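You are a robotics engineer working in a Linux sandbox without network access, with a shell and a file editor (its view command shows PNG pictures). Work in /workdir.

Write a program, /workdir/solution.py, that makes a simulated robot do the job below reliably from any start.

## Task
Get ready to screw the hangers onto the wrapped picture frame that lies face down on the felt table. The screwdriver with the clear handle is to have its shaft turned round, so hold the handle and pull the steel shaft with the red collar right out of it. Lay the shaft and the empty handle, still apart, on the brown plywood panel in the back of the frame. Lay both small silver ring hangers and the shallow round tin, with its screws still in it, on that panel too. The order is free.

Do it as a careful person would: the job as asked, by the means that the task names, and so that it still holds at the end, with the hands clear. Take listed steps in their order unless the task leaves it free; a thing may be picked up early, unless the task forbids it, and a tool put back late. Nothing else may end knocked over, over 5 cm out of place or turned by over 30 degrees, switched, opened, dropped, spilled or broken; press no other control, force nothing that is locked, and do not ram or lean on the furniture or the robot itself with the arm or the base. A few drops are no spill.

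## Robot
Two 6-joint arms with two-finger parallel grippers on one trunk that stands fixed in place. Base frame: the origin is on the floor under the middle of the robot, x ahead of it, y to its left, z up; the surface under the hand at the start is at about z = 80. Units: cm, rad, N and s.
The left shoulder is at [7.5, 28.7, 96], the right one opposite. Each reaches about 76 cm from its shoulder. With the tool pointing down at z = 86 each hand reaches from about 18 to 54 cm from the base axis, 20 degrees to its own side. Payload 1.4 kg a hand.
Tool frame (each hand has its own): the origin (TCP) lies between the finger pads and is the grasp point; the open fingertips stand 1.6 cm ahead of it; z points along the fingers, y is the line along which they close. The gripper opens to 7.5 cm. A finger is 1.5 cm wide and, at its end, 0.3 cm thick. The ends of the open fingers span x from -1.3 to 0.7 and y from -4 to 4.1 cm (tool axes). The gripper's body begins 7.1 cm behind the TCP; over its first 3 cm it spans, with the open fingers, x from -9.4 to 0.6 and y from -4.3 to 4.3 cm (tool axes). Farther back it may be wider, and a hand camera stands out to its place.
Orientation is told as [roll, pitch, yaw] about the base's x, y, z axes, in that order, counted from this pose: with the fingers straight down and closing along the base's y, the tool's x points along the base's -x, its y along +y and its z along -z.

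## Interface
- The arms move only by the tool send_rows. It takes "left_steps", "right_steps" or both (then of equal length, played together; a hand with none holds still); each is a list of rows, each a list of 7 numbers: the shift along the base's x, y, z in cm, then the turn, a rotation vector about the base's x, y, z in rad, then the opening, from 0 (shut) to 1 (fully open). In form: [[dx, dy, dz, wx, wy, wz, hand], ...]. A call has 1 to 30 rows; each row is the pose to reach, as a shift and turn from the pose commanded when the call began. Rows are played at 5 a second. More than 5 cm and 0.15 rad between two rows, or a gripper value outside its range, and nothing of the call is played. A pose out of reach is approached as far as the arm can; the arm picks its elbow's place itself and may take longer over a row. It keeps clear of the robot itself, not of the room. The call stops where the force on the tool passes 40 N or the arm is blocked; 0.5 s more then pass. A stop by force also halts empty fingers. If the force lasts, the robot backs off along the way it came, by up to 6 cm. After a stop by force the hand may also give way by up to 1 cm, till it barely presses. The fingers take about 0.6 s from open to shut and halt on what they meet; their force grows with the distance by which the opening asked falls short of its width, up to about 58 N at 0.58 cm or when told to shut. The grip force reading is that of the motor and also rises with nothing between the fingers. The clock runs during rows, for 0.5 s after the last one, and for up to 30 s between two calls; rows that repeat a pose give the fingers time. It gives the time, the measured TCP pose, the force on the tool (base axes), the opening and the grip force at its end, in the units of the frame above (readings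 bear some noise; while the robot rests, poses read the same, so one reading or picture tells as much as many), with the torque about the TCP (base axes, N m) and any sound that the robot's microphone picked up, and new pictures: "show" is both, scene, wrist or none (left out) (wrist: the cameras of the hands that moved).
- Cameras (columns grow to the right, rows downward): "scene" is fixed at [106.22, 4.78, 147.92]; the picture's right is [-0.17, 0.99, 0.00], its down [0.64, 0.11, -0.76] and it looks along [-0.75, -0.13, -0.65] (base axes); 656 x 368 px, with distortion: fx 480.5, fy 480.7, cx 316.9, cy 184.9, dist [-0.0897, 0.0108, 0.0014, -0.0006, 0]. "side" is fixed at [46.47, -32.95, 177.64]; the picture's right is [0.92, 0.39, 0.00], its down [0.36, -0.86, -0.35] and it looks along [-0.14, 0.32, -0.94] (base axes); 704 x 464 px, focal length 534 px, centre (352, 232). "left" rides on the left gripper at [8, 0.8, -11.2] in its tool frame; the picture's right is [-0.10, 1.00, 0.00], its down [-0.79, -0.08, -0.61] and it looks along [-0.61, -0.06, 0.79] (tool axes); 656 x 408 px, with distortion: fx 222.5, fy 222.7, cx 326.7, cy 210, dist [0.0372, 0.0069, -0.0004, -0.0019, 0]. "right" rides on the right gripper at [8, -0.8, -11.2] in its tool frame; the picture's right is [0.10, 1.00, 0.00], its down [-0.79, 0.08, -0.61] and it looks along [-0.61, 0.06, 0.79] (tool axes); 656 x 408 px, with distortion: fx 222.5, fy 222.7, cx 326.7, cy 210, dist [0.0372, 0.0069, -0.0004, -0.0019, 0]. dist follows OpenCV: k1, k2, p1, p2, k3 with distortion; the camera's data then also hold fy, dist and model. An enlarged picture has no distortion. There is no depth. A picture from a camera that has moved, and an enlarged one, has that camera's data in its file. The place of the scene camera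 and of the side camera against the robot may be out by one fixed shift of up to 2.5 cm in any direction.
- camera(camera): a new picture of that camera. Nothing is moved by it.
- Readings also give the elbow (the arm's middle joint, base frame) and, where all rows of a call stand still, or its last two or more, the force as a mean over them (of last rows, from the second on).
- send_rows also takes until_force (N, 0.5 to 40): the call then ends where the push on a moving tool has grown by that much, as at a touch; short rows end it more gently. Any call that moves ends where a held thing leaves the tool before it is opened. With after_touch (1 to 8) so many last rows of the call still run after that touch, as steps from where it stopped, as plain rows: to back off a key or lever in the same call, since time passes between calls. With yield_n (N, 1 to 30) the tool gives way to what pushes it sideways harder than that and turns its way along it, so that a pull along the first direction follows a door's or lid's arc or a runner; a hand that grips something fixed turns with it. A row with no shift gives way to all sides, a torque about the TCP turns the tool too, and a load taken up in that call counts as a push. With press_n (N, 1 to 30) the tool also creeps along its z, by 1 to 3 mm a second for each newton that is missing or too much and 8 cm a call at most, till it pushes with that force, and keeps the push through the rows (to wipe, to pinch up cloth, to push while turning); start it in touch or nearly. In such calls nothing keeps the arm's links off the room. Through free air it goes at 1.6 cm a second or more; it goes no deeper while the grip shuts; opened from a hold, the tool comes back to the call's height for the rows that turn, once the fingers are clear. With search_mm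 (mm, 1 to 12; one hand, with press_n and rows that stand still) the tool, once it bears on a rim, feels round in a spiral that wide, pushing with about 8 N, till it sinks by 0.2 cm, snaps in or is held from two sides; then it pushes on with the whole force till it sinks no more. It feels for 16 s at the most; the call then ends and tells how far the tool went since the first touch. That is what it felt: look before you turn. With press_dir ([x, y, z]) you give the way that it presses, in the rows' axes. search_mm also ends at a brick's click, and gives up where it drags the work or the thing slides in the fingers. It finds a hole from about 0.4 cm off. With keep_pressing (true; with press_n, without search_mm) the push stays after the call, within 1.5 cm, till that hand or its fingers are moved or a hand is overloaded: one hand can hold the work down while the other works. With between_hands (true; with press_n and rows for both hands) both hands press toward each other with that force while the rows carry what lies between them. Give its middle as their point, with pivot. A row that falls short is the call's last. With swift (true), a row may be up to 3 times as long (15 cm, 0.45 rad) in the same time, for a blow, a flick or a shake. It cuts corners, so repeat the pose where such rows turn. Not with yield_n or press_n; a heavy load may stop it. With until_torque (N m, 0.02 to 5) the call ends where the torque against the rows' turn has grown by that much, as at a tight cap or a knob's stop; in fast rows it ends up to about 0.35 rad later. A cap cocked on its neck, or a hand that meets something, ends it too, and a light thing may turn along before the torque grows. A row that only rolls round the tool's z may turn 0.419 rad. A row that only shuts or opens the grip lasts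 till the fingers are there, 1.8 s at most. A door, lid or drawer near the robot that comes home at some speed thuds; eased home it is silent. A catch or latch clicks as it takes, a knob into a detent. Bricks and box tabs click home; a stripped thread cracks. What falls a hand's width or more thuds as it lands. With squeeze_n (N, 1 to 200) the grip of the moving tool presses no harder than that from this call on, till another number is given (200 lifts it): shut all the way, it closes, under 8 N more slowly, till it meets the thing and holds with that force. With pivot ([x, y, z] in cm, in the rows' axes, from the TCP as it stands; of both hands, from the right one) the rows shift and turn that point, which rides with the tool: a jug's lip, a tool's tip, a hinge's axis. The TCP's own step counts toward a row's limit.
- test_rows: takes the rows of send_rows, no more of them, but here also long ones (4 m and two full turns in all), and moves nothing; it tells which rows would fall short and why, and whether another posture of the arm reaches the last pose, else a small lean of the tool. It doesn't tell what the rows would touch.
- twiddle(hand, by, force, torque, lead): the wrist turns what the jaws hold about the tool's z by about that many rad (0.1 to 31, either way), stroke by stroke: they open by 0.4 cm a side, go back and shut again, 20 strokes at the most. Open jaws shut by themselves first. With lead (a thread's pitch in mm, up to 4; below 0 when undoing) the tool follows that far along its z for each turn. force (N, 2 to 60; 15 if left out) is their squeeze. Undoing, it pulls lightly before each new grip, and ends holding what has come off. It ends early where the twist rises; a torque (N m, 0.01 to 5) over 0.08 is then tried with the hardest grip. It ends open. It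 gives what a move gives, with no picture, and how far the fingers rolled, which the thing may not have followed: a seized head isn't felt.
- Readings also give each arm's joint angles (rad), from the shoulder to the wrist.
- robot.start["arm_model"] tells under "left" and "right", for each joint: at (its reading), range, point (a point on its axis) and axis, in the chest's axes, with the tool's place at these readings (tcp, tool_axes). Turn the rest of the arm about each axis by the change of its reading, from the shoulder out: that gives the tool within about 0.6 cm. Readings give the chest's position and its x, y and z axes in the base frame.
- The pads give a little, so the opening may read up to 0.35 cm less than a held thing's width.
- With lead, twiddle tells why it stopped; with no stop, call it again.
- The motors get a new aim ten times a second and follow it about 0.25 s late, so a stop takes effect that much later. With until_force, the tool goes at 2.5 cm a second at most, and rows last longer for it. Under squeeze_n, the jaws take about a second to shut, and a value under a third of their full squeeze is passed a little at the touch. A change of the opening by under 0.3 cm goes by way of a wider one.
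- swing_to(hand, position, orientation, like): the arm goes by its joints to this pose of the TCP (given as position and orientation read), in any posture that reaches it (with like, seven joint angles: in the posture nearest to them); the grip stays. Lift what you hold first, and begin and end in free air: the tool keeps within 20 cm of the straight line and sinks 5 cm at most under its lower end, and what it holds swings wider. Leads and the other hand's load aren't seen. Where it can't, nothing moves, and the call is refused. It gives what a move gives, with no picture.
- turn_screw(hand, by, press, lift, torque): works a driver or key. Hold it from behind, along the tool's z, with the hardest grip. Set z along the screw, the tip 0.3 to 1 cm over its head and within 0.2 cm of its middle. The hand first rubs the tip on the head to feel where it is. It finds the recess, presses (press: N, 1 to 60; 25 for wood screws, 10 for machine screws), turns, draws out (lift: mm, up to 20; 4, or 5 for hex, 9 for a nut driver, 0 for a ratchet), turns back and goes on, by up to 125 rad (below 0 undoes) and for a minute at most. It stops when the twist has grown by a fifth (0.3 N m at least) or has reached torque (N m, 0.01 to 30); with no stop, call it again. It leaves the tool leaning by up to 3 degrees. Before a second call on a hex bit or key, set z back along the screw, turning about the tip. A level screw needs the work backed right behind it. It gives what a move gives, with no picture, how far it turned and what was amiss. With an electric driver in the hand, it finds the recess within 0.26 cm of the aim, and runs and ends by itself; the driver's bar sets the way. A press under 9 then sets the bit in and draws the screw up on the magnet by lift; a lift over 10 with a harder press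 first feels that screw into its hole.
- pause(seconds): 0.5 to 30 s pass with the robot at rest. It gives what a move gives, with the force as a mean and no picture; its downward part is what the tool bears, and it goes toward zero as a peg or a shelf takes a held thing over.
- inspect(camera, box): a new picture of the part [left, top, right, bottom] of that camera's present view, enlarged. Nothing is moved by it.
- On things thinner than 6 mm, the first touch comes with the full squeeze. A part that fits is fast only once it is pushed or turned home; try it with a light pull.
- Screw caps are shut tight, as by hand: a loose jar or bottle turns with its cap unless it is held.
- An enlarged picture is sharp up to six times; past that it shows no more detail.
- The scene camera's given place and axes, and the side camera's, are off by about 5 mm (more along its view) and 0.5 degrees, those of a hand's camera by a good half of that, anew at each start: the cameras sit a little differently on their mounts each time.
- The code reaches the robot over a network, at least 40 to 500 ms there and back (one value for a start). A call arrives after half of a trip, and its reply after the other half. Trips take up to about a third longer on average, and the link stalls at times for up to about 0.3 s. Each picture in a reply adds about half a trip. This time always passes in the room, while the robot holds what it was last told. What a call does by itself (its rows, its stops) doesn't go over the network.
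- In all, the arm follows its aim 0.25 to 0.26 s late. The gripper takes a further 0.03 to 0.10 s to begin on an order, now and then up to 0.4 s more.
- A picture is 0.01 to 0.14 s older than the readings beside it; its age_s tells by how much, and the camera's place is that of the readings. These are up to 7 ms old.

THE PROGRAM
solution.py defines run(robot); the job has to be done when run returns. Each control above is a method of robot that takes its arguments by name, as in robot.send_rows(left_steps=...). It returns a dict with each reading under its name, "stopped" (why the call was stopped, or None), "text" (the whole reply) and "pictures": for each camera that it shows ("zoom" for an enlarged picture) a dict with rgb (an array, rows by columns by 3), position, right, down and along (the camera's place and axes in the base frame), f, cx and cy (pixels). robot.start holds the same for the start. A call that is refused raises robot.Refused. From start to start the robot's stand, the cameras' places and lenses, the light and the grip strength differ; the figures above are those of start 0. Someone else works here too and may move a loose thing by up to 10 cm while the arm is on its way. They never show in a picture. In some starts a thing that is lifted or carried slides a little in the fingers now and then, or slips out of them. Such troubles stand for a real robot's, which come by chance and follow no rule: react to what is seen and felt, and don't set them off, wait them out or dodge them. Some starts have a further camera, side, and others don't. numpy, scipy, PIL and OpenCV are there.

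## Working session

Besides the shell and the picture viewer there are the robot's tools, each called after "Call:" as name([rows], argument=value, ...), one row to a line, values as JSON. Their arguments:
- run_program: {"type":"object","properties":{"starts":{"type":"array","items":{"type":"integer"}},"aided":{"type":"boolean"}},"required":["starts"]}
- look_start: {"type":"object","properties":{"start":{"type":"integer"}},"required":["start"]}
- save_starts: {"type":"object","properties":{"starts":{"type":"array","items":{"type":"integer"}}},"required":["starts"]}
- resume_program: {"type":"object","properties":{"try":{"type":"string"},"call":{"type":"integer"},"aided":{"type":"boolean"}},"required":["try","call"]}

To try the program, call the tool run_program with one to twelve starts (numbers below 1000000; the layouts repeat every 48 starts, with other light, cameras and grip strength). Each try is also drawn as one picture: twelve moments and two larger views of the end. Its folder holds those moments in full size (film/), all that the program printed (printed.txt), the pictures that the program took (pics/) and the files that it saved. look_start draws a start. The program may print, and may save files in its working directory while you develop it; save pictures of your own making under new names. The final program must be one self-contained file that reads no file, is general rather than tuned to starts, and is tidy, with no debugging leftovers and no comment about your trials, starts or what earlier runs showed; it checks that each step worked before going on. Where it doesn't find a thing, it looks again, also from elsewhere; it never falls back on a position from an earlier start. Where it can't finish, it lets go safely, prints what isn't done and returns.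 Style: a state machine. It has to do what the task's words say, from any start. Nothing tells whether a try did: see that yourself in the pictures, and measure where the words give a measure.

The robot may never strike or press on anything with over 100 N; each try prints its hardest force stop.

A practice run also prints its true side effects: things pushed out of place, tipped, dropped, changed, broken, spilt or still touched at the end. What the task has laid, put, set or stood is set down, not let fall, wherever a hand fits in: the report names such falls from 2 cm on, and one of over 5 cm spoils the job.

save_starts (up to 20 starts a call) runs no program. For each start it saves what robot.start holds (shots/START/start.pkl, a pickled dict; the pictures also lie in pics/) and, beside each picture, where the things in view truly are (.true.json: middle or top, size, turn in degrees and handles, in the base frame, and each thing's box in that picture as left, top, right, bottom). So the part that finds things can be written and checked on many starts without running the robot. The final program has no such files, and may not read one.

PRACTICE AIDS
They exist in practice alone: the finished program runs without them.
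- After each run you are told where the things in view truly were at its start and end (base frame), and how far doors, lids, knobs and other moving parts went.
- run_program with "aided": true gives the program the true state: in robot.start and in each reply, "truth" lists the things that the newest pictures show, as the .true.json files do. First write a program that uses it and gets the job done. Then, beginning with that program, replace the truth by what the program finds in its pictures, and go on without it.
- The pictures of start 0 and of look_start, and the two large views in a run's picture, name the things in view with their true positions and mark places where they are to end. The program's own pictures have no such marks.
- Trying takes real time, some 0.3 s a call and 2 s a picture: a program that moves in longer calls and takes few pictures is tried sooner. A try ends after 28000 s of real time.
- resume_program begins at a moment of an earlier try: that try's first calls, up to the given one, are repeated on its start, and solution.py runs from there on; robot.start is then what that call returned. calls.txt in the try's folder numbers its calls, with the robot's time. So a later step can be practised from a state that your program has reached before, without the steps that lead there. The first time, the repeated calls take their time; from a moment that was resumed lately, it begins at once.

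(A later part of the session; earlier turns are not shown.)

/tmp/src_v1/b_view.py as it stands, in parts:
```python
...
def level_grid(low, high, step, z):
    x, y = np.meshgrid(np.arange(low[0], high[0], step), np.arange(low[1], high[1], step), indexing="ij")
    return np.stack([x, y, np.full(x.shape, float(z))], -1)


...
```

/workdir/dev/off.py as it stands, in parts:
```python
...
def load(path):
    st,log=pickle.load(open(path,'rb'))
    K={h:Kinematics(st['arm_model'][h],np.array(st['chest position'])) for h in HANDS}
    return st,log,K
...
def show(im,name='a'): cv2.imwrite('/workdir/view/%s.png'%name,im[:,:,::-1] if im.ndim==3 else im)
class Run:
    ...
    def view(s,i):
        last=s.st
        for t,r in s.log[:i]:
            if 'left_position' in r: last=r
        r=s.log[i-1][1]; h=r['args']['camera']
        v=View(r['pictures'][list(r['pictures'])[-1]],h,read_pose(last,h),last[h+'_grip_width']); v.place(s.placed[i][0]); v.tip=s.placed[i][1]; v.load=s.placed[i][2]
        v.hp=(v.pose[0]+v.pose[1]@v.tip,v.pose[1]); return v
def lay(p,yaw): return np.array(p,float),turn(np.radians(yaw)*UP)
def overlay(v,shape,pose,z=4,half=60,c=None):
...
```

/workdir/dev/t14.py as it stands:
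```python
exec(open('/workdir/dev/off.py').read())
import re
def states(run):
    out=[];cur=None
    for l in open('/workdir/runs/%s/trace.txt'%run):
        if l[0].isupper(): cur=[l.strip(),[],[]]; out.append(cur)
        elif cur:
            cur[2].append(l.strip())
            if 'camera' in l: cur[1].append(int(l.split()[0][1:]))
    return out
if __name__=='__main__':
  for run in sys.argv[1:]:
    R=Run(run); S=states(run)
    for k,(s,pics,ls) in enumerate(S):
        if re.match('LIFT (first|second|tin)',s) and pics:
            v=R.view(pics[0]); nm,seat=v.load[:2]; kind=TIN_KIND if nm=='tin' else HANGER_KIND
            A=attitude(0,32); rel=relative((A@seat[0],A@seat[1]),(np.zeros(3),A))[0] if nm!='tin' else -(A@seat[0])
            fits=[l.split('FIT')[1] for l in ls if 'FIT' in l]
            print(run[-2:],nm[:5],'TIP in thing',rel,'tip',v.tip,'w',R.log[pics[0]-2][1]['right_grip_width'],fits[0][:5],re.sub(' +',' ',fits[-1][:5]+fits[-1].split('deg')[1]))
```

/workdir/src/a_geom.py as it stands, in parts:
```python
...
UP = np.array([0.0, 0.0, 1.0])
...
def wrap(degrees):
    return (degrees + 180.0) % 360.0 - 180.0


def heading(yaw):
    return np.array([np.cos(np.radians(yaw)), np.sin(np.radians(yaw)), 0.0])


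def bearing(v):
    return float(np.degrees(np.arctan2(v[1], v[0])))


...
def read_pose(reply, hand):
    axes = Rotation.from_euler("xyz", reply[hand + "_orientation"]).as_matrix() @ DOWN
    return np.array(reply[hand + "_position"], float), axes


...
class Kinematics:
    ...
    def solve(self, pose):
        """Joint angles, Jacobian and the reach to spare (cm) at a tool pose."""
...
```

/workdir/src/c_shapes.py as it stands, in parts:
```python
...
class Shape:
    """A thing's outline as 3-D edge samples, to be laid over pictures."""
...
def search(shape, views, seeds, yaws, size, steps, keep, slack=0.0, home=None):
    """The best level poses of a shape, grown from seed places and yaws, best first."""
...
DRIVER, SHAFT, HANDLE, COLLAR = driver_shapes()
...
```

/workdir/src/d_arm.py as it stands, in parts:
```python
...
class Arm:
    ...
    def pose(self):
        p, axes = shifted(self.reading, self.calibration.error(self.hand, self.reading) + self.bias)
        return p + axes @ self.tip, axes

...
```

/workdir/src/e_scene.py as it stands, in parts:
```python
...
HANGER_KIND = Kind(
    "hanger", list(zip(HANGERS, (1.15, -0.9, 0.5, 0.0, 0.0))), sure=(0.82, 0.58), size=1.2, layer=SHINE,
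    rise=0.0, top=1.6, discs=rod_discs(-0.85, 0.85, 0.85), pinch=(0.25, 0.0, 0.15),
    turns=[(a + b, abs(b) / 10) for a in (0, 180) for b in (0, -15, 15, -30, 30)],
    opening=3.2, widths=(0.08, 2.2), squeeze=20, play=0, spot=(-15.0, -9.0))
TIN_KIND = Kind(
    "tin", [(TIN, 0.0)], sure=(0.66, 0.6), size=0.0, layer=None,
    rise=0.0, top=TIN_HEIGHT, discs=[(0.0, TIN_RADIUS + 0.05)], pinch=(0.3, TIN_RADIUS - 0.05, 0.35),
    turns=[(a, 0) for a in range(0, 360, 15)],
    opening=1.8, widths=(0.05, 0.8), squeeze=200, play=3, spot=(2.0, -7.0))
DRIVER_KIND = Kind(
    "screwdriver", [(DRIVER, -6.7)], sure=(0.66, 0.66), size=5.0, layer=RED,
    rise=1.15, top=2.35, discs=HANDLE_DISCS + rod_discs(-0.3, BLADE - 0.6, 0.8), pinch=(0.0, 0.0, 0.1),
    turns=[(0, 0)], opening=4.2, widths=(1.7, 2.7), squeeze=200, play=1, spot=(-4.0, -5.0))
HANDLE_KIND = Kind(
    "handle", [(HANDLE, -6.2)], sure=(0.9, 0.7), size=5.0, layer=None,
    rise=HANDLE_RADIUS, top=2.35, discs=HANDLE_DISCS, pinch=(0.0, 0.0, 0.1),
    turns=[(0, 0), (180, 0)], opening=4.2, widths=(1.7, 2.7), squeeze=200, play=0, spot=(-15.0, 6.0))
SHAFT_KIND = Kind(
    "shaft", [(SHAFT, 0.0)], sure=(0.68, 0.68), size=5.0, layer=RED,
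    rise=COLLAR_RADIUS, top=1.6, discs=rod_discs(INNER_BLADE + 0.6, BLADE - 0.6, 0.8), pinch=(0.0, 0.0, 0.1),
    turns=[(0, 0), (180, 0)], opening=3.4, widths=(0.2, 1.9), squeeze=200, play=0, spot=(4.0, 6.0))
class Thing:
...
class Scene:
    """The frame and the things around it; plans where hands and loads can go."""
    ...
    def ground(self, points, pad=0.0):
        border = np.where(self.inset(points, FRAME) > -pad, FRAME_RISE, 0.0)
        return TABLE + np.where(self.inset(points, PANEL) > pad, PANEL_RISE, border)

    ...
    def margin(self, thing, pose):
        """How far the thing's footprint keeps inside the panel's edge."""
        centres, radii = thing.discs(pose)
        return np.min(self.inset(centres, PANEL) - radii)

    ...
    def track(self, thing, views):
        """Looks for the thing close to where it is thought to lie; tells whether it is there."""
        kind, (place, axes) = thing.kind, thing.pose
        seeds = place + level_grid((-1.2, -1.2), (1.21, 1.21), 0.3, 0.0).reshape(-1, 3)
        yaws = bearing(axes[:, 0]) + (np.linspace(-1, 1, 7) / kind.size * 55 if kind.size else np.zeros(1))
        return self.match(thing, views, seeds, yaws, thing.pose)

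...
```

```bash
cd /workdir; cat dev/wrap.py dev/tr.sh dev/sum.py build.sh; ls; ls runs 2>/dev/null | tail -30
```

```text
import pickle as _pk, time as _time, traceback as _tb
class Rec:
    """dev only: records every call"""
    def __init__(s,robot): s._r=robot; s.start=robot.start; s.Refused=robot.Refused; s.log=[]; s.tag=''; s.out=open('trace.txt','w'); s.states=[]; s.odd=[]
    def __getattr__(s,n):
        def f(**k):
            if 'HOOK' in globals(): HOOK(s,n,k)
            r=getattr(s._r,n)(**k); d=dict(r); d['args']=k; d['call']=n; s.log.append((s.tag,d))
            if n=='send_rows':
                if r['stopped'] or 'out of reach' in r['text']: s.odd.append('%s#%d:%s'%(s.tag,len(s.log),'left' if 'left the tool' in r['text'] else (r['stopped'] or 'reach')[:60]))
                for h in HANDS:
                    if h+'_steps' in k: s.say('  #%d'%len(s.log),h[0],'t',r['time'],'n',len(k[h+'_steps']),r[h+'_position'],'F',r[h+'_ft_force'],'w',r[h+'_grip_width'],r[h+'_grasp_force'],('STOP '+r['stopped']) if r['stopped'] else '',*['!!'+l for l in r['text'].split('\n') if 'reach' in l or 'sound' in l or 'heard' in l])
            else: s.say('  #%d'%len(s.log),n,k.get('camera'))
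            return r
        return f
    def say(s,*a): print(*a,file=s.out,flush=True)
np.set_printoptions(precision=2,suppress=True,linewidth=170)
_STATES='survey find_panel find_things choose seek plan make_room approach grasp back_off lift lost carry put_aside set_down present eye_collar pinch_steel release_steel pull hand_over part review finish'.split()
_EXTRA=[]
def run(robot):
    rb=Rec(robot); G=globals(); placed={}; found=[]; undo=[]
    def patch(o,n,after,before=None):
        f=getattr(o,n) if not isinstance(o,dict) else o[n]
        def g(*a,**k):
            if before: before(*a)
            t=_time.process_time(); r=f(*a,**k); after(r,_time.process_time()-t,*a); return r
        put=(lambda v:o.__setitem__(n,v)) if isinstance(o,dict) else (lambda v:setattr(o,n,v))
        put(g); undo.append(lambda:put(f))
    ps=lambda p:'%s y%.0f'%(p[0],bearing(p[1][:,0]))
    patch(G,'search',lambda r,t,*a: found.append(r))
    def seen(r,t,s,th,*a):
        m=sorted([(sc,k,p) for k,f in enumerate(found) for p,sc in f],key=lambda e:-e[0])
        rb.say('    SEE',th.kind.name,r,'rest',th.rest,*['%.2f/%d@%s'%(sc,k,ps(p)) for sc,k,p in m[:2]],'%.1fs'%t)
    patch(Scene,'match',seen,lambda *a: found.clear())
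    patch(Scene,'berth',lambda r,t,s,arm,l,*a: r and rb.say('    berth',l.thing.kind.name,r and (r[0],round(bearing(r[1][:,1])-90),round(np.degrees(np.arccos(-r[1][2,2])))),'%.1fs'%t))
    patch(Arm,'settle',lambda r,t,s,p,*a: rb.say('    settle',s.pose()[0]-p[0]))
    patch(Arm,'move',lambda r,t,s,*p: rb.say('    miss',s.pose()[0]-p[-1][0],'room %.2f'%job.scene.headroom(s.pose(),body_of(s),0.,floor=82.6) if s.load else ''))
    patch(Arm,'measure_fingertips',lambda r,t,s: rb.say('    tip',s.tip,s.calibration.fingertip(s.hand)))
    patch(Arm,'look',lambda r,t,s: placed.__setitem__(len(rb.log),(r.pose,s.tip,s.load and (s.load.thing.kind.name,s.load.seat))))
    patch(G,'refine',lambda r,t,sh,v,p,fr,*a: rb.tag in('lift','carry','present','eye_collar') and rb.say('    FIT %.2f'%r[1],r[0][0]-p[0],'deg',np.degrees(turn_vector(r[0][1]@p[1].T))))
    patch(Calibration,'build',lambda r,t,*a: rb.say('    tied',r.count('left'),r.count('right'),'%.1fs'%t))
    def enter(n):
        def f(j):
            rb.tag=n; rb.states.append(n)
            if n in ('seek','lost','back_off','make_room','put_aside','release_steel','hand_over'): rb.odd.append(n+':'+j.thing.kind.name)
            if n!='choose': rb.say(n.upper(),j.thing and j.thing.kind.name,j.arm and j.arm.hand,j.arm and j.arm.pose()[0])
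            if n=='find_things': rb.say('    panel',ps(j.scene.panel))
            if len(rb.log)>700 and n!='finish': raise RuntimeError('dev: too long')
        return f
    for n in _STATES+_EXTRA:
        if hasattr(Job,n): patch(Job,n,lambda *a:0,enter(n))
    job=rb.job=Job(rb)
    try: job.run()
    except Exception:
        rb.say(_tb.format_exc()); print('EXC',_tb.format_exc()[-400:])
    finally:
        for u in undo: u()
        if rb.odd: print(*rb.odd[:14])
        _pk.dump((rb.start,rb.log),open('log.pkl','wb'))
        _pk.dump((placed,job.scene and job.scene.panel),open('placed.pkl','wb'))
#!/bin/sh
# tr.sh run from to
sed -n "/$2/,/$3/p" runs/$1/trace.txt | grep -v 'camera' | sed 's/  */ /g' | cut -c1-${4:-150}
import sys,re,glob,numpy as np
# sum.py run-prefix : one line a run, from the traces
for d in sorted(glob.glob('/workdir/runs/%s*'%sys.argv[1])):
    st=None; o={}; 
    for l in open(d+'/trace.txt'):
        if l[0].isupper(): st=' '.join(l.split()[:3]); k=l.split()[0]; nm=l.split()[1][:3]; continue
        if 'SEE' in l and k in('APPROACH','GRASP','SET_DOWN','REVIEW'):
            m=re.search(r'SEE (\w+) (\w+) rest (\d) ?([-\d.]*)',l)
            if m[4] and not(k=='REVIEW' and m[2]=='False' and float(m[4])<.4): o.setdefault(k[0],[]).append(m[1][0]+m[1][-1]+m[4][1:]+('' if m[2]=='True' else '!')+('' if m[3]=='0' else 'r'+m[3]))
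        if 'room' in l and k in('CARRY','PRESENT'): o.setdefault('room',[]).append(float(l.split('room')[1]))
        if 'miss' in l and k=='SET_DOWN' and 'room' in l: o.setdefault('dz',{})[st]=float(l.split(']')[0].split('[')[1].split()[2])
        if 'FIT' in l and k=='EYE_COLLAR': o['col']=max(o.get('col',0),float(l.split()[1]))
    print(d.split('start')[1],*['%s:%s'%(k,' '.join(o.get(k,[]))) for k in 'AGSR'],'dz',*o.get('dz',{}).values(),'col',o.get('col'),sep=' ')
#!/bin/sh
cd /workdir
if [ "$1" = final ]; then cat src/*.py > solution.py; else cat src/*.py dev/wrap.py > solution.py; fi
python -c "import solution"
build.sh
dev
pics
runs
shots
solution.py
src
start0
view
003_start0
004_start1
004_start2
004_start6
004_start7
005_start1
006_start1
007_start20
007_start21
007_start22
007_start23
007_start24
007_start25
007_start26
007_start27
008_start25
009_start22
009_start23
009_start24
009_start28
010_start29
010_start30
010_start31
010_start32
010_start33
010_start34
010_start35
010_start36
010_start37
010_start38
```

```bash
cd /workdir; dev/tr.sh 010_start30 '^PULL' '^PLAN' 200; python dev/sum.py 010
```

```text
PULL screwdriver right [37.63 13.76 85.35]
 #52 l t 98.9 n 3 [48.35, 13.62, 85.21] F [-10.4, -0.3, 1.9] w 0.49 52.5 
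 #52 r t 98.9 n 3 [38.94, 11.92, 86.9] F [6.5, 4.4, -2.3] w 2.16 50.9 
 #53 l t 100.2 n 3 [49.06, 13.18, 84.95] F [-13.8, -1.1, 2.9] w 0.49 53.3 
 #53 r t 100.2 n 3 [39.55, 11.41, 87.14] F [9.4, 5.8, -4.6] w 2.16 51.6 
 #54 l t 101.5 n 3 [54.13, 15.24, 84.57] F [-8.2, 0.3, 0.4] w 0.49 52.6 !!heard: pop
 #54 r t 101.5 n 3 [37.31, 11.86, 87.12] F [3.6, 3.1, -2.1] w 2.16 51.4 !!heard: pop
 #55 l t 102.8 n 3 [56.88, 15.43, 84.37] F [-7.2, -0.4, 1.2] w 0.49 53.1 
 #55 r t 102.8 n 3 [36.58, 11.85, 87.35] F [3.5, 3.1, -2.1] w 2.16 51.2 
PART screwdriver right [35.54 13.35 85.61]
CARRY shaft left [55.51 15.95 82.86]
 berth shaft (array([55.61, 24.92, 82.2 ]), -6, 15) 0.1s
 #56 l t 107.2 n 18 [57.84, 22.82, 86.36] F [-6.6, 1.1, -2.4] w 0.49 53.0 
 miss [0.23 0.52 0.1 ] room 1.40
CARRY shaft left [55.83 24.45 84.03]
 berth shaft (array([55.61, 24.92, 82.2 ]), -6, 15) 0.1s
 #57 l t 108.9 n 4 [57.53, 23.17, 85.05] F [4.6, -1.0, -1.1] w 0.49 53.2 
 miss [-0.11 0.06 -0.71] room 0.09
SET_DOWN shaft left [55.5 24.98 82.69]
 settle [-0.11 0.06 -0.71]
 #58 l t 110.2 n 3 [57.82, 23.12, 84.6] F [4.5, -0.3, 1.4] w 0.49 53.2 
 miss [0.21 0.03 0.25] room -0.40
 #59 l t 111.9 n 5 [57.83, 22.96, 84.49] F [-0.8, 0.6, -0.8] w 1.16 0.1 
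 #60 l t 113.6 n 4 [57.76, 22.9, 84.7] F [-5.2, 2.1, -1.2] w 2.15 0.1 
 #61 l t 115.3 n 5 [56.39, 23.1, 89.14] F [-1.8, 0.3, -1.7] w 2.15 0.1 
 miss [-0.07 0.01 -0.37] 
 SEE shaft True rest 0 0.90/0@[53.25 25.13 82.88] y-6 0.21/0@[52.7 25.93 82.88] y-16 0.0s
 #63 l t 120.8 n 20 [24.13, 29.83, 104.64] F [1.2, -1.5, -0.8] w 2.15 0.1 
 miss [-0.07 0.12 0.18] 
CARRY handle right [35.49 13.34 85.62]
 berth handle (array([34.67, 22.15, 82.58]), -269, 36) 0.0s
 #64 r t 125.1 n 18 [36.71, 16.54, 87.26] F [-5.3, -6.0, -0.4] w 2.16 51.5 
 miss [0.02 0.16 0.53] room 1.85
CARRY handle right [35.13 17.65 85.29]
 berth handle (array([34.67, 22.15, 82.58]), -269, 36) 0.0s
 #65 r t 129.5 n 18 [36.41, 21.18, 86.96] F [-4.9, -5.9, -1.8] w 2.16 51.3 
 miss [-0.01 0.02 0.35] room 1.65
CARRY handle right [34.71 21.67 84.73]
 berth handle (array([34.67, 22.15, 82.58]), -269, 36) 0.0s
 #66 r t 131.3 n 5 [36.41, 21.79, 86.34] F [-2.1, -1.6, 0.9] w 2.11 51.1 
 miss [0.06 0.05 0.29] room 0.88
SET_DOWN handle right [34.74 22.2 84.07]
 settle [0.06 0.05 0.29]
 #67 r t 133.2 n 6 [36.84, 22.88, 86.0] F [3.0, 5.1, 4.0] w 2.11 51.2 
 miss [0.51 1.22 1.37] room 0.58
 #68 r t 135.5 n 8 [36.84, 22.8, 85.93] F [3.1, 3.6, 5.2] w 2.17 51.9 
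 miss [0.51 1.13 1.3 ] room 0.52
 #69 r t 137.9 n 5 [36.19, 21.7, 84.67] F [0.8, 0.5, 4.7] w 2.91 0.3 
 #70 r t 139.6 n 4 [36.17, 21.67, 84.68] F [2.6, 2.6, 3.8] w 3.89 0.0 
 #71 r t 141.3 n 5 [35.94, 18.05, 87.2] F [3.7, 4.8, 0.5] w 3.9 0.1 
 miss [-0.27 -0.69 -1.45] 
 SEE handle True rest 0 0.97/0@[35.04 30.35 83.27] y88 0.83/0@[33.66 30.19 83.27] y93 0.0s
PLAN tin right [34.3 18.44 85.01]
29 A:sr.80 tn.95 hr.99 hr.99 G:sr.65 tn.70 hr.92 hr.98 S:st.91 he.95 tn.38! hr.98 hr.55r1 R:st.95 he.98 tn.88 hr.95 hr.81r1 dz 0.14 0.66 0.27 0.15 col 0.81
30 A:sr.85 tn.86 hr.98 hr.99 G:sr.61 tn.72 hr.98 hr.96 S:st.90 he.97 tn.71 hr.99 hr.72 R:st.93 he.94 tn.88 hr.58 hr.92 dz 0.25 1.3 0.42 0.39 col 0.83
31 A:sr.81 sr.83 tn.83 hr.98 hr.97 G:sr.54 sr.57 tn.67 hr.91 hr.91 S:st.91 he.98 tn.76 hr.54r1 hr.62r1 R:st.95 he.97 tn.87 hr.71r1 hr.88r1 dz 0.19 0.56 0.3 0.42 col 0.81
32 A:sr.86 tn.85 hr.97 hr.97 G:sr.64 tn.70 hr.96 hr.90 S:st.90 he.00 tn.86 hr.99 hr.99 R:st.93 he.98 tn.85 hr.95 hr.51 dz 0.2 0.96 0.44 0.24 col 0.82
33 A:sr.84 tn.89 hr.99 hr.99 G:sr.59 tn.59 hr.90 hr.90 S:st.91 he.99 tn.82 hr.99 hr.98 R:st.93 he.97 tn.78 hr.94 hr.40! hr.95 dz 0.21 0.8 0.46 0.24 col 0.8
34 A:sr.83 tn.93 hr.99 hr.99 G:sr.62 tn.63 hr.99 hr.98 S:st.89 he.98 tn.76 hr.57r1 hr.62r1 R:st.95 he.98 tn.83 hr.93r1 hr.91r1 dz 0.29 0.82 0.51 0.23 col 0.84
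35 A:sr.84 tn.93 hr.99 hr.99 G:sr.66 tn.71 hr.95 hr.94 S:st.91 he.00 tn.91 hr.97 hr.98 R:st.94 he.94 tn.80 hr.95 hr.97 dz 0.36 0.69 0.3 0.26 col 0.8
36 A:sr.85 tn.88 hr.98 hr.98 G:sr.70 tn.70 hr.97 hr.95 S:st.91 he.98 tn.90 hr.98 hr.66r1 R:st.92 he.97 tn.88 hr.96 hr.86r1 dz 0.39 0.62 0.28 0.31 col 0.84
37 A:sr.81 tn.89 hr.99 hr.99 G:sr.64 tn.57 hr.98 hr.93 S:st.92 he.99 tn.76 hr.97 hr.97 R:st.94 he.96 tn.80 hr.93 hr.95 dz 0.35 1.31 0.41 0.42 col 0.83
38 A:sr.83 tn.92 hr.00 hr.99 G:sr.67 tn.75 hr.99 hr.94 S:st.92 he.98 tn.90 hr.99 hr.00 R:st.93 he.98 tn.85 hr.96 hr.40 dz 0.39 0.73 0.38 0.22 col 0.8
```

```bash
cd /workdir; cat dev/lm.py dev/off.py dev/end.py; ls runs/010_start30 runs/010_start30/film; cat runs/010_start30/printed.txt
```

```text
import sys,pickle,cv2,numpy as np,re
# lm.py ncols zoom x0,y0,x1,y1 run:STATE[ name][@k] ...  crops of pictures taken in a state
n=int(sys.argv[1]); sc=float(sys.argv[2]); x0,y0,x1,y1=map(int,sys.argv[3].split(',')); cs=[]; cache={}
for a in sys.argv[4:]:
    run,pat=a.split(':'); 
    if run not in cache: cache={run:pickle.load(open('runs/%s/log.pkl'%run,'rb'))[1]}
    log=cache[run]; idx=[]
    if re.fullmatch(r'[\d,]+',pat): idx=[int(x) for x in pat.split(',')]
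    else:
        on=False
        for l in open('runs/%s/trace.txt'%run):
            if l[0].isupper(): on=bool(re.match(pat,l))
            elif on and 'camera' in l: idx.append(int(l.split()[0][1:]))
    for i in idx:
        P=log[i-1][1]['pictures']; im=P[list(P)[-1]]['rgb'][y0:y1,x0:x1,::-1]
        im=cv2.resize(im,None,fx=sc,fy=sc,interpolation=cv2.INTER_CUBIC if sc>1 else cv2.INTER_AREA)
        cv2.putText(im,'%s #%d %s'%(run.split('start')[1],i,log[i-1][0]),(3,14),0,0.5,(0,255,255),1); cs.append(im)
while len(cs)%n: cs.append(cs[0]*0)
cv2.imwrite('view/a.png',np.vstack([np.hstack(cs[k:k+n]) for k in range(0,len(cs),n)]))
import pickle,sys,glob,time,json
for f in sorted(glob.glob('/workdir/src/*.py')): exec(compile(open(f).read(),f,'exec'))
np.set_printoptions(precision=2,suppress=True,linewidth=170)
def load(path):
    st,log=pickle.load(open(path,'rb'))
    K={h:Kinematics(st['arm_model'][h],np.array(st['chest position'])) for h in HANDS}
    return st,log,K
def mk(r,h,key=None): return View(r['pictures'][key or h],h,read_pose(r,h),r[h+'_grip_width'])
def mosaic(views,low,high,step,z,med=True):
    g=level_grid(low,high,step,z); acc=np.zeros(g.shape); W=np.zeros(g.shape[:2])+1e-12
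    for v in views:
        im,ok=v.sample(v.rgb,g); w=ok/np.maximum(v.grain(g),.01)**4; acc+=im*w[...,None]; W+=w
    return (acc/W[...,None]).astype(np.uint8)
def show(im,name='a'): cv2.imwrite('/workdir/view/%s.png'%name,im[:,:,::-1] if im.ndim==3 else im)
class Run:
    def __init__(s,name):
        s.st,s.log,s.K=load('/workdir/runs/%s/log.pkl'%name); s.placed,s.panel=pickle.load(open('/workdir/runs/%s/placed.pkl'%name,'rb'))[:2]
    def view(s,i):
        last=s.st
        for t,r in s.log[:i]:
            if 'left_position' in r: last=r
        r=s.log[i-1][1]; h=r['args']['camera']
        v=View(r['pictures'][list(r['pictures'])[-1]],h,read_pose(last,h),last[h+'_grip_width']); v.place(s.placed[i][0]); v.tip=s.placed[i][1]; v.load=s.placed[i][2]
        v.hp=(v.pose[0]+v.pose[1]@v.tip,v.pose[1]); return v
def lay(p,yaw): return np.array(p,float),turn(np.radians(yaw)*UP)
def overlay(v,shape,pose,z=4,half=60,c=None):
    T=shape.table; P=pose[0]+T[:,:3]@pose[1].T; W=T[:,3:6]@pose[1].T
    fl=np.cross(W,P-v.eye); fl*=(T[:,6]/(np.linalg.norm(fl,axis=1)+1e-9))[:,None]
    U=v.project(P+fl*T[:,7:8]); c=U.mean(0).astype(int) if c is None else np.array(c)
    im=cv2.copyMakeBorder(v.rgb,300,300,300,300,0)[300+c[1]-half:300+c[1]+half,300+c[0]-half:300+c[0]+half]
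    im=cv2.resize(im,None,fx=z,fy=z,interpolation=cv2.INTER_CUBIC)
    for u in U: cv2.circle(im,tuple(int(a) for a in (u-c+half+.5)*z),1,(0,255,0),-1)
    return im
exec(open('/workdir/dev/t14.py').read().split("if __name__")[0])
import os
# end.py prefix : top-down mosaic of the panel from the review pictures
ims=[]
for d in sorted(sum([glob.glob('/workdir/runs/%s*'%a) for a in sys.argv[1:]],[])):
    run=os.path.basename(d); R=Run(run); S=states(run)
    last=max(k for k,s in enumerate(S) if s[0].startswith('SET_DOWN'))
    V=[R.view(i) for s in S[last+1:] for i in s[1]]
    c=R.panel[0]; im=mosaic(V,c[:2]-[18,13],c[:2]+[14,12],.09,82.7)[::-1,::-1].copy()
    cv2.putText(im,run.split('start')[1],(3,16),0,.6,(255,255,0)); ims.append(cv2.resize(im,(278,356)))
n=5 if len(ims)<=10 else 6
while len(ims)%n: ims.append(ims[0]*0)
show(np.vstack([np.hstack(ims[k:k+n]) for k in range(0,len(ims),n)]))
runs/010_start30:
calls.txt
film
film.png
log.pkl
pics
placed.pkl
printed.txt
solution.py
trace.txt

runs/010_start30/film:
00_0s.png
01_21s.png
02_34s.png
03_67s.png
04_89s.png
05_100s.png
06_121s.png
07_138s.png
08_168s.png
09_202s.png
10_227s.png
11_266s.png
Done.
```

```bash
cd /workdir; cat > dev/t30.py <<'E'
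exec(open('/workdir/dev/off.py').read())
st,log,K=load('/workdir/runs/%s/log.pkl'%sys.argv[1])
for i in range(int(sys.argv[2]),int(sys.argv[3])+1):
    t,r=log[i-1]
    if r['call']!='send_rows': continue
    h='right' if 'right_steps' in r['args'] else 'left'
    p=read_pose(r,h); a,J,sp=K[h].solve(p)
    print(i,t,p[0],np.degrees(r[h+'_orientation']),'spare %.2f'%sp,'lean %.1f'%np.degrees(np.arccos(-p[1][2,2])),'q',np.array(r[h+'_joint angles']),'T',r[h+'_torque'])
    rows=np.array(r['args'][h+'_steps']); print('   last',rows[-1,:3],np.degrees(rows[-1,3:6]),rows[-1,6]*7.5)
    for l in r['text'].split('\n'):
        if 'reach' in l or 'short' in l: print('   ',l)
print(K['right'].limits, K['right'].links)
E
python dev/t30.py 010_start30 64 72; python dev/t30.py 010_start29 60 72
```

```text
64 carry [36.71 16.54 87.26] [ 30.19 -44.52  30.31] spare 12.18 lean 52.0 q [ 0.89  0.65  0.    1.64 -0.03  1.31  0.26] T [0.15, -0.05, -0.1]
   last [ 0.1   4.74 -1.02] [-17.32 -17.19  37.72] 0.0
65 carry [36.41 21.18 86.96] [ -0.8  -38.79  88.52] spare 2.71 lean 38.8 q [ 0.97  0.99  0.    0.89  0.66  1.24 -0.46] T [0.05, 0.02, -0.03]
   last [-0.2   4.58 -0.54] [-16.93 -17.63  36.35] 0.0
66 carry [36.41 21.79 86.34] [ -3.9  -36.9   94.82] spare 1.83 lean 37.1 q [ 0.99  1.06  0.    0.78  0.74  1.25 -0.55] T [0.0, 0.06, -0.03]
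   last [-0.09  0.51 -1.1 ] [-2.17 -2.4   4.21] 0.0
67 set_down [36.84 22.88 86.  ] [ -6.19 -39.76  96.31] spare 2.20 lean 40.2 q [ 0.99  1.05  0.    0.83  0.63  1.24 -0.54] T [0.09, 0.06, 0.04]
   last [-0.13 -0.07 -1.82] [-0.2   0.24 -0.58] 0.0
68 set_down [36.84 22.8  85.93] [ -6.02 -39.59  95.97] spare 2.22 lean 40.0 q [ 0.99  1.05  0.    0.83  0.63  1.25 -0.54] T [0.2, 0.04, -0.04]
   last [-0.39 -1.23 -1.36] [-3.18  1.5  -0.52] 0.0
69 set_down [36.19 21.7  84.67] [ -3.72 -36.78  94.19] spare 2.40 lean 36.9 q [ 0.99  1.05  0.    0.85  0.67  1.25 -0.54] T [0.04, 0.03, 0.07]
   last [0. 0. 0.] [0. 0. 0.] 2.87
70 set_down [36.17 21.67 84.68] [ -3.61 -36.67  94.14] spare 2.37 lean 36.8 q [ 0.99  1.05  0.    0.85  0.67  1.25 -0.54] T [-0.06, 0.03, 0.02]
   last [0. 0. 0.] [0. 0. 0.] 3.9099999999999997
71 set_down [35.94 18.05 87.2 ] [ -2.18 -34.49  93.62] spare 3.62 lean 34.6 q [ 0.96  0.91  0.    0.99  0.72  1.24 -0.58] T [0.03, -0.02, -0.03]
   last [ 0.17 -2.8   5.37] [ 1.54 -0.38  0.8 ] 3.9099999999999997
[[-2.58  3.02]
 [-3.11  0.49]
 [-0.21  2.81]
 [-1.3   1.78]
 [-1.54  1.54]
 [-2.06  2.06]] [26.4  25.23  7.4 ]
60 set_down [57.6  23.46 84.  ] [  0.11 -14.5   -7.22] spare 1.82 lean 14.5 q [0.13 1.06 0.   0.77 1.06 1.57 0.  ] T [-0.01, 0.02, 0.0]
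   last [0. 0. 0.] [0. 0. 0.] 2.1399999999999997
61 set_down [56.44 23.44 88.21] [  0.   -14.5   -7.22] spare 1.70 lean 14.5 q [0.13 0.98 0.   0.75 1.16 1.57 0.  ] T [-0.03, -0.03, -0.03]
   last [-1.23  0.16  5.5 ] [-0.04 -0.34  0.  ] 2.1399999999999997
63 choose [ 22.15  30.41 103.76] [  0.   -14.95   0.97] spare 17.27 lean 15.0 q [-0.02 -0.45  0.    1.93  1.41  1.57 -0.01] T [0.05, -0.02, 0.03]
   last [-34.4    7.12  14.97] [-0.07  0.08  7.94] 2.1399999999999997
64 carry [37.02 18.07 87.84] [ 25.32 -40.97  34.89] spare 8.76 lean 47.0 q [0.91 0.73 0.   1.42 0.2  1.34 0.23] T [0.03, -0.05, -0.01]
   last [ 0.51  5.95 -0.31] [-21.68 -19.48  34.86] 0.0
65 carry [36.92 22.48 86.78] [ -1.2  -35.01  76.72] spare 0.89 lean 35.0 q [ 1.01  1.13  0.    0.61  0.81  1.41 -0.27] T [0.0, 0.04, -0.04]
   last [-0.22  4.22 -1.6 ] [-16.6  -14.38  24.9 ] 0.0
66 set_down [37.15 22.96 85.43] [ -2.29 -37.3   77.12] spare 1.74 lean 37.4 q [ 1.01  1.09  0.    0.76  0.66  1.41 -0.27] T [0.05, 0.03, 0.03]
   last [-0.18 -0.21 -2.15] [-0.02 -0.07 -0.72] 0.0
67 set_down [37.09 23.02 85.34] [ -1.89 -37.41  76.6 ] spare 1.76 lean 37.5 q [ 1.02  1.09  0.    0.76  0.65  1.41 -0.26] T [0.13, 0.04, 0.06]
   last [-0.32 -0.58 -1.37] [-2.3   1.32 -0.32] 0.0
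68 set_down [37.28 23.12 85.52] [ -2.12 -37.87  76.72] spare 1.74 lean 37.9 q [ 1.01  1.09  0.    0.76  0.65  1.41 -0.26] T [0.03, 0.02, 0.04]
   last [0. 0. 0.] [0. 0. 0.] 2.88
    right hand out of reach, approached as far as the arm can: row 1 (row 1: the arm can't take that pose from this posture; short by 0.0 cm and 0.087 rad)
69 set_down [37.19 23.09 85.41] [ -2.12 -37.7   76.72] spare 1.77 lean 37.8 q [ 1.01  1.09  0.    0.76  0.65  1.41 -0.26] T [0.05, 0.02, 0.01]
   last [0. 0. 0.] [0. 0. 0.] 3.44
70 set_down [35.66 18.83 86.88] [ -1.6  -37.93  77.12] spare 5.67 lean 38.0 q [ 0.99  0.83  0.    1.19  0.48  1.38 -0.28] T [0.01, -0.04, -0.06]
   last [-0.64 -2.98  4.78] [0.66 0.03 0.73] 3.44
72 approach [ 47.8  -31.36  87.88] [ -1.2  -35.52   2.58] spare 19.05 lean 35.5 q [-0.04  0.27  0.    2.02  0.24  1.54 -0.07] T [-0.02, 0.05, 0.06]
   last [ 11.72 -50.09  -0.21] [ -1.71   2.88 -74.85] 1.8
[[-2.58  3.02]
 [-3.11  0.49]
 [-0.21  2.81]
 [-1.3   1.78]
 [-1.54  1.54]
 [-2.06  2.06]] [26.4  25.23  7.4 ]
```

```bash
cd /workdir; cat > dev/pos.py <<'E'
import sys,re,glob
for d in sorted(sum([glob.glob('/workdir/runs/%s*'%a) for a in sys.argv[1:]],[])):
    k=None;o=[];f=[]
    for l in open(d+'/trace.txt'):
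        if l[0].isupper(): k=l.split()[0]
        if 'panel [' in l: o.append('P'+re.sub(r' +',' ',l.split('panel')[1].strip()))
        m=re.search(r'SEE (\w+) (\w+) rest (\d) ?([-\d.]*)/\d@\[ *([-\d.]+) +([-\d.]+) .*?\] y(-?\d+)',l)
        if m and k=='FIND_THINGS': o.append('%s%s(%.0f,%.0f,%s)'%(m[1][0],m[4][1:],float(m[5]),float(m[6]),m[7]))
    print(d.split('/')[-1],*o)
E
python dev/pos.py 009 010; head -30 runs/010_start30/calls.txt | cut -c1-160; ls shots | head -30
```

```text
009_start22 P[49.75 24.5 82.1 ] y2 s.95(59,-4,94) t.91(50,-20,0) h.98(53,-4,3) h.98(53,-4,3)
009_start23 P[50.25 17.63 82.1 ] y0 s.97(58,-11,91) t.96(49,-27,0) h.97(52,-11,3) h.97(52,-11,3)
009_start24 P[49.37 24.12 82.1 ] y2 s.96(58,-4,93) t.96(49,-21,0) h.96(52,-5,3) h.96(52,-5,3)
009_start28 P[50. 17.13 82.1 ] y-0 s.94(57,-11,91) t.92(47,-28,0) h.94(51,-12,0) h.94(51,-12,0)
010_start29 P[50.37 16.75 82.1 ] y-1 s.97(57,-12,90) t.98(47,-28,0) h.98(51,-12,0) h.98(51,-12,0)
010_start30 P[48.76 18.75 82.1 ] y1 s.96(57,-10,92) t.93(48,-26,0) h.93(51,-10,0) h.93(51,-10,0)
010_start31 P[49.88 17.75 82.1 ] y0 s.93(57,-10,91) t.88(48,-27,0) h.90(51,-11,0) h.90(51,-11,0)
010_start32 P[50.25 17.13 82.1 ] y-1 s.96(58,-11,91) t.92(48,-27,0) h.91(52,-11,0) h.91(52,-11,0)
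010_start33 P[50.13 17. 82.1 ] y-0 s.96(57,-11,91) t.95(48,-28,0) h.97(51,-12,0) h.97(51,-12,0)
010_start34 P[50.13 16.88 82.1 ] y-1 s.97(57,-12,91) t.96(47,-28,0) h.96(51,-12,0) h.96(51,-12,0)
010_start35 P[50. 17.63 82.1 ] y0 s.97(58,-11,92) t.94(48,-27,0) h.98(52,-11,0) h.98(52,-11,0)
010_start36 P[50.62 17. 82.1 ] y-1 s.96(58,-11,91) t.95(48,-28,0) h.93(52,-12,0) h.93(52,-12,0)
010_start37 P[50. 17. 82.1] y-1 s.97(57,-12,90) t.95(47,-28,0) h.97(51,-12,0) h.97(51,-12,0)
010_start38 P[51.12 16.12 82.1 ] y-2 s.96(58,-12,90) t.96(47,-29,0) h.96(52,-13,-3) h.96(52,-13,-3)
1 1.7 s send_rows
2 4.0 s send_rows
3 4.2 s camera
4 8.2 s send_rows
5 8.4 s camera
6 10.4 s send_rows
7 10.6 s camera
8 13.4 s send_rows
9 13.7 s camera
10 16.3 s send_rows
11 18.0 s send_rows
12 18.2 s camera
13 21.0 s send_rows
14 21.2 s camera
15 24.1 s send_rows
16 24.3 s camera
17 28.3 s send_rows
18 28.5 s camera
19 30.7 s send_rows
20 30.9 s camera
21 33.6 s send_rows
22 33.8 s camera
23 36.0 s send_rows
24 36.2 s camera
25 55.7 s send_rows
26 55.9 s camera
27 56.2 s inspect
28 61.4 s send_rows
29 61.6 s camera
30 64.0 s send_rows
0
1
10
11
12
13
14
15
16
17
18
19
2
3
4
5
6
7
8
9
```

```bash
cd /workdir; python - <<'E'
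import json,glob
for s in range(20):
    f=glob.glob('shots/%d/**/*scene*.true.json'%s,recursive=True)
    d=json.load(open(f[0]))
    if s==0: print(str(d)[:1500])
    L=d if isinstance(d,list) else d.get('things',d)
    print(s,[(t['name'][:10],[round(x) for x in (t.get('middle') or t.get('top'))[:2]]) for t in L if 'screw ' not in t['name'] and not t['name'].startswith('screw_')][:8])
E
```

```text
{'time_s': 0.0, 'things': [{'name': 'screwdriver', 'centre': [52.9, -16.4, 81.2], 'size': [2.4, 2.4, 8.8], 'yaw': 3.0, 'tilt': 91, 'foot_top_z': [79.5, 82.8], 'box': [224, 250, 274, 270]}, {'name': 'frame back', 'top': [45.0, 17.5, 82.1], 'size': [24.0, 34.0], 'yaw': -90.0}, {'name': 'picture hanger', 'centre': [46.9, -11.0, 80.7], 'size': [3.3, 1.7, 1.6], 'yaw': 0.0, 'tilt': 2, 'foot_top_z': [79.8, 81.5], 'box': [280, 237, 291, 247]}, {'name': 'picture hanger', 'centre': [39.9, -13.0, 80.7], 'size': [3.3, 1.7, 1.6], 'yaw': 0.0, 'tilt': 2, 'foot_top_z': [79.8, 81.5], 'box': [280, 212, 288, 220]}, {'name': 'screw tin', 'centre': [43.0, -27.0, 80.7], 'size': [8.4, 8.1, 1.4], 'yaw': -90.0, 'tilt': 0, 'foot_top_z': [80.0, 81.4], 'box': [190, 200, 233, 234]}, {'name': 'wrapped picture frame', 'centre': [45.0, 17.5, 81.3], 'size': [40.4, 49.7, 2.6], 'yaw': -90.0, 'tilt': 0, 'foot_top_z': [80.0, 82.6], 'box': [306, 155, 591, 388]}, {'name': 'cardboard strip', 'centre': [49.9, -46.5, 80.1], 'size': [4.6, 9.8, 0.3], 'yaw': -90.0, 'tilt': 0, 'foot_top_z': [80.0, 80.3], 'box': [84, 212, 127, 252]}, {'name': 'wood screw', 'centre': [41.8, -27.6, 80.6], 'size': [0.8, 0.8, 1.4], 'yaw': 25.0, 'tilt': 75, 'foot_top_z': [79.9, 81.3]}, {'name': 'wood screw', 'centre': [44.2, -28.8, 80.6], 'size': [0.8, 0.8, 1.4], 'yaw': -179.0, 'tilt': 74, 'foot_top_z': [80.0, 81.3]}, {'name': 'hanging cord',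 'centre': [47.2, -66.7, 80.2], 'corners': [[48.9, -78.5, 80.2], [48.5, -53.5, 80.2], [44.6, -56.5, 80.Traceback (most recent call last):
  File "<stdin>", line 7, in <module>
TypeError: 'NoneType' object is not subscriptable
```

View /workdir/start0/pics/000_scene.png

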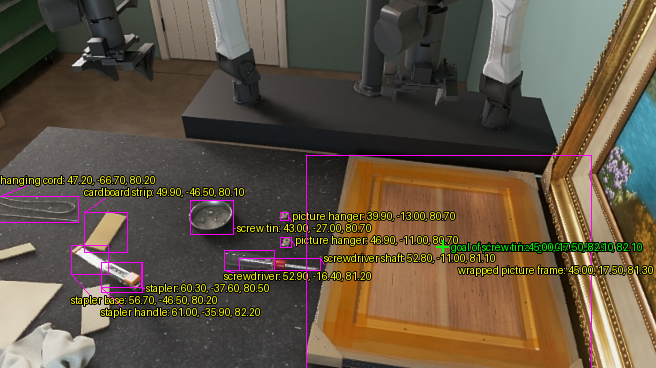

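```bash
cd /workdir; sed -n 1,25p dev/t14.py; cat > dev/t31.py <<'E'
exec(open('/workdir/dev/t14.py').read().split("if __name__")[0])
import os
# false-positive level of track(): kinds looked for in views of other things' approach/grasp, at places near the fingers that are empty
rng=np.random.default_rng(0); res={}
for d in sorted(glob.glob('/workdir/runs/009*')+glob.glob('/workdir/runs/010*')):
    run=os.path.basename(d); R=Run(run); S=states(run); sc=Scene(R.panel)
    for name,idx in [(s[0],s[1]) for s in S]:
        if not name.startswith(('APPROACH','GRASP','SET_DOWN')) or not idx: continue
        v=R.view(idx[-1]); 
        for kind in (DRIVER_KIND,TIN_KIND,HANGER_KIND,HANDLE_KIND,SHAFT_KIND):
            if kind.name!='hanger' and (kind.name in name or ('screwdriver' in name and kind.rise) or (kind is DRIVER_KIND and ('handle' in name or 'shaft' in name))): continue
            ahead=heading(bearing(v.pose[1][:,1])-90); p=v.hp[0].copy()
            if name.startswith('SET'): p=p+3*ahead
            if kind.name=='hanger': p=p+rng.choice([-1,1])*4.5*np.cross(UP,ahead)+2*ahead
            elif kind.rise: p=p+6.7*ahead
            else: p=p+4*np.cross(UP,ahead)
            p[2]=sc.ground(p)+kind.rise
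            th=Thing(kind); th.pose=lay(p,bearing(ahead)); best=-1
            seeds = p + level_grid((-1.2, -1.2), (1.21, 1.21), 0.3, 0.0).reshape(-1, 3)
            yaws = bearing(ahead) + (np.linspace(-1, 1, 7) / kind.size * 55 if kind.size else np.zeros(1))
            for sh,_ in kind.rests:
                f=search(sh,[v],seeds,yaws,kind.size,(0.25, 0.12, 0.06, 0.03),2,home=th.pose)
                if f: best=max(best,f[0][1])
            res.setdefault((kind.name,'panel' if sc.margin(th,th.pose)>.5 else 'felt'),[]).append(best)
for k,v in sorted(res.items()): print(k,len(v),np.percentile(v,[50,80,90,97,100]))
E
python dev/t31.py
```

```text
exec(open('/workdir/dev/off.py').read())
import re
def states(run):
    out=[];cur=None
    for l in open('/workdir/runs/%s/trace.txt'%run):
        if l[0].isupper(): cur=[l.strip(),[],[]]; out.append(cur)
        elif cur:
            cur[2].append(l.strip())
            if 'camera' in l: cur[1].append(int(l.split()[0][1:]))
    return out
if __name__=='__main__':
  for run in sys.argv[1:]:
    R=Run(run); S=states(run)
    for k,(s,pics,ls) in enumerate(S):
        if re.match('LIFT (first|second|tin)',s) and pics:
            v=R.view(pics[0]); nm,seat=v.load[:2]; kind=TIN_KIND if nm=='tin' else HANGER_KIND
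            A=attitude(0,32); rel=relative((A@seat[0],A@seat[1]),(np.zeros(3),A))[0] if nm!='tin' else -(A@seat[0])
            fits=[l.split('FIT')[1] for l in ls if 'FIT' in l]
            print(run[-2:],nm[:5],'TIP in thing',rel,'tip',v.tip,'w',R.log[pics[0]-2][1]['right_grip_width'],fits[0][:5],re.sub(' +',' ',fits[-1][:5]+fits[-1].split('deg')[1]))
('handle', 'felt') 100 [0.5  0.62 0.64 0.69 0.72]
('handle', 'panel') 42 [0.67 0.73 0.76 0.8  0.82]
('hanger', 'felt') 144 [0.19 0.38 0.49 0.58 0.8 ]
('hanger', 'panel') 45 [0.28 0.39 0.52 0.57 0.6 ]
('screwdriver', 'felt') 100 [0.22 0.27 0.29 0.32 0.36]
('screwdriver', 'panel') 28 [0.25 0.29 0.31 0.38 0.43]
('shaft', 'felt') 102 [0.13 0.21 0.24 0.29 0.35]
('shaft', 'panel') 40 [0.21 0.24 0.26 0.28 0.43]
('tin', 'felt') 137 [0.13 0.27 0.33 0.37 0.43]
('tin', 'panel') 8 [0.13 0.18 0.21 0.23 0.25]
```

```bash
cd /workdir; cat > dev/t32.py <<'E'
exec(open('/workdir/dev/t14.py').read().split("if __name__")[0])
import os
ims=[];sc_=[]
for run in ['010_start30','010_start33','009_start22']:
    R=Run(run); S=states(run); sc=Scene(R.panel)
    for name,idx in [(s[0],s[1]) for s in S]:
        if not name.startswith(('GRASP screw','SET_DOWN tin','APPROACH tin','SET_DOWN handle')) or not idx: continue
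        v=R.view(idx[-1]); kind=HANDLE_KIND
        ahead=heading(bearing(v.pose[1][:,1])-90); p=v.hp[0].copy()
        if name.startswith('SET'): p=p+3*ahead
        p=p+6.7*ahead; p[2]=sc.ground(p)+kind.rise
        pose=lay(p,bearing(ahead))
        seeds = p + level_grid((-1.2, -1.2), (1.21, 1.21), 0.3, 0.0).reshape(-1, 3)
        yaws = bearing(ahead) + (np.linspace(-1, 1, 7) / kind.size * 55 if kind.size else np.zeros(1))
        f=search(HANDLE,[v],seeds,yaws,kind.size,(0.25, 0.12, 0.06, 0.03),2,home=pose)
        im=overlay(v,HANDLE,f[0][0],z=1,half=130,c=(326,230)); cv2.putText(im,'%.2f %s'%(f[0][1],name[:14]),(3,14),0,.5,(255,255,0)); ims.append(im)
show(np.vstack([np.hstack(ims[k:k+4]) for k in range(0,12,4)]))
E
python dev/t32.py
```

```text
(no output)
```

View /workdir/view/a.png

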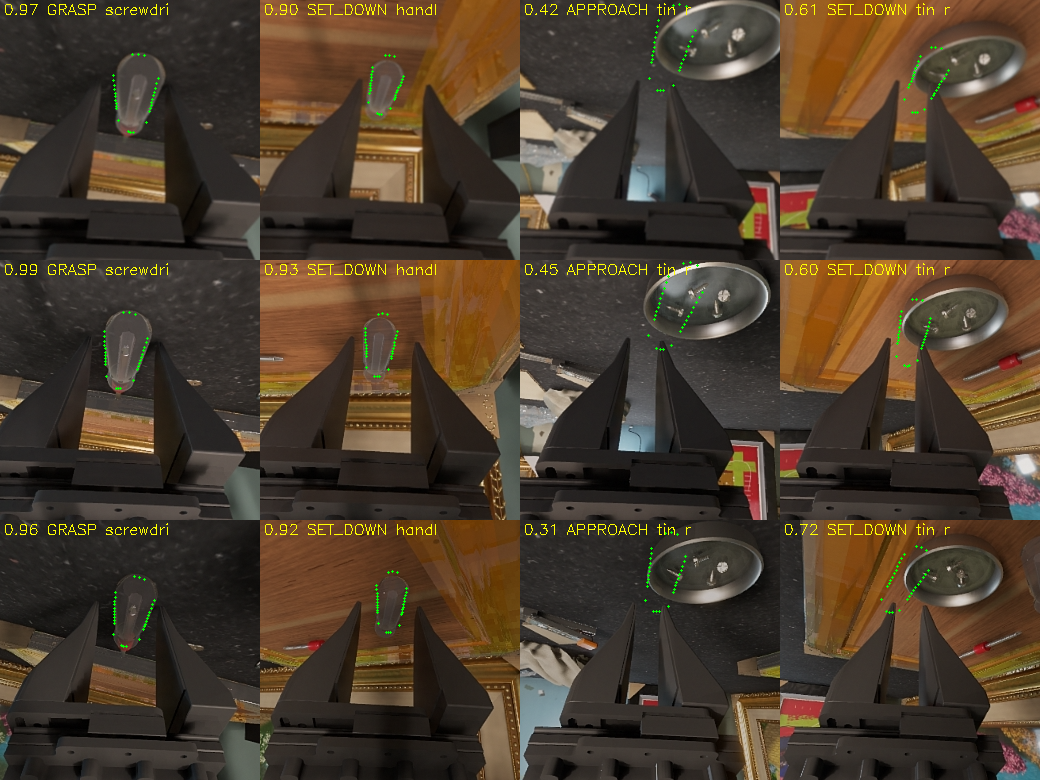

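```bash
cd /workdir; cat > dev/t33.py <<'E'
exec(open('/workdir/dev/t14.py').read().split("if __name__")[0])
import os
T=DRIVER.table.copy(); n=len(COLLAR.table)
def mkshape(w):
    t=T.copy(); t[n:,8]*=w; return Shape(t)
res={}
for d in sorted(glob.glob('/workdir/runs/009*')+glob.glob('/workdir/runs/010*')):
    run=os.path.basename(d); R=Run(run); S=states(run); sc=Scene(R.panel)
    for name,idx,ls in S:
        if not name.startswith(('APPROACH','GRASP')) or not idx: continue
        v=R.view(idx[-1])
        if 'screwdriver' in name:
            l=[x for x in ls if 'SEE' in x][0]; m=re.search(r'@\[(.*?)\] y(-?\d+)',l); pose=lay([float(x) for x in m[1].split()],float(m[2]))
            if name.startswith('APP'): app=pose
            pose=app; key=name[:5]
        else:
            ahead=heading(bearing(v.pose[1][:,1])-90); p=v.hp[0]+6.7*ahead; p[2]=81.15; pose=lay(p,bearing(ahead)); key='false'
        seeds = pose[0] + level_grid((-1.2, -1.2), (1.21, 1.21), 0.3, 0.0).reshape(-1, 3)
        yaws = bearing(pose[1][:,0]) + np.linspace(-1, 1, 7) * 11
        for w in (1,2,2.5):
            f=search(mkshape(w),[v],seeds,yaws,5,(0.25, 0.12, 0.06, 0.03),2,home=pose)
            res.setdefault((key,w),[]).append([f[0][1],*np.abs((f[0][0][0]-pose[0])@pose[1])[:2],abs(wrap(bearing(f[0][0][1][:,0])-bearing(pose[1][:,0])))])
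for k,v in sorted(res.items()): v=np.array(v); print(k,len(v),np.percentile(v[:,0],[0,50,90,100]),'shift med',np.median(v[:,1:],0),'max',v[:,1:].max(0))
E
python dev/t33.py
```

```text
('APPRO', 1) 17 [0.79 0.85 0.86 0.88] shift med [0. 0. 0.] max [0.03 0.   0.34]
('APPRO', 2) 17 [0.84 0.88 0.9  0.91] shift med [0. 0. 0.] max [0.03 0.   0.34]
('APPRO', 2.5) 17 [0.85 0.89 0.91 0.92] shift med [0. 0. 0.] max [0.03 0.   0.34]
('GRASP', 1) 16 [0.54 0.65 0.71 0.73] shift med [0.15 0.04 1.03] max [0.24 0.17 2.06]
('GRASP', 2) 16 [0.64 0.74 0.78 0.8 ] shift med [0.12 0.04 0.86] max [0.21 0.23 2.06]
('GRASP', 2.5) 16 [0.68 0.77 0.8  0.82] shift med [0.11 0.03 0.86] max [0.23 0.2  1.72]
('false', 1) 86 [0.12 0.22 0.28 0.31] shift med [0.32 0.6  4.64] max [ 1.02  1.75 16.73]
('false', 2) 86 [0.19 0.32 0.39 0.44] shift med [0.33 0.62 5.04] max [ 1.29  2.06 17.65]
('false', 2.5) 86 [0.21 0.36 0.44 0.49] shift med [0.32 0.56 4.93] max [ 1.26  2.09 17.65]
```

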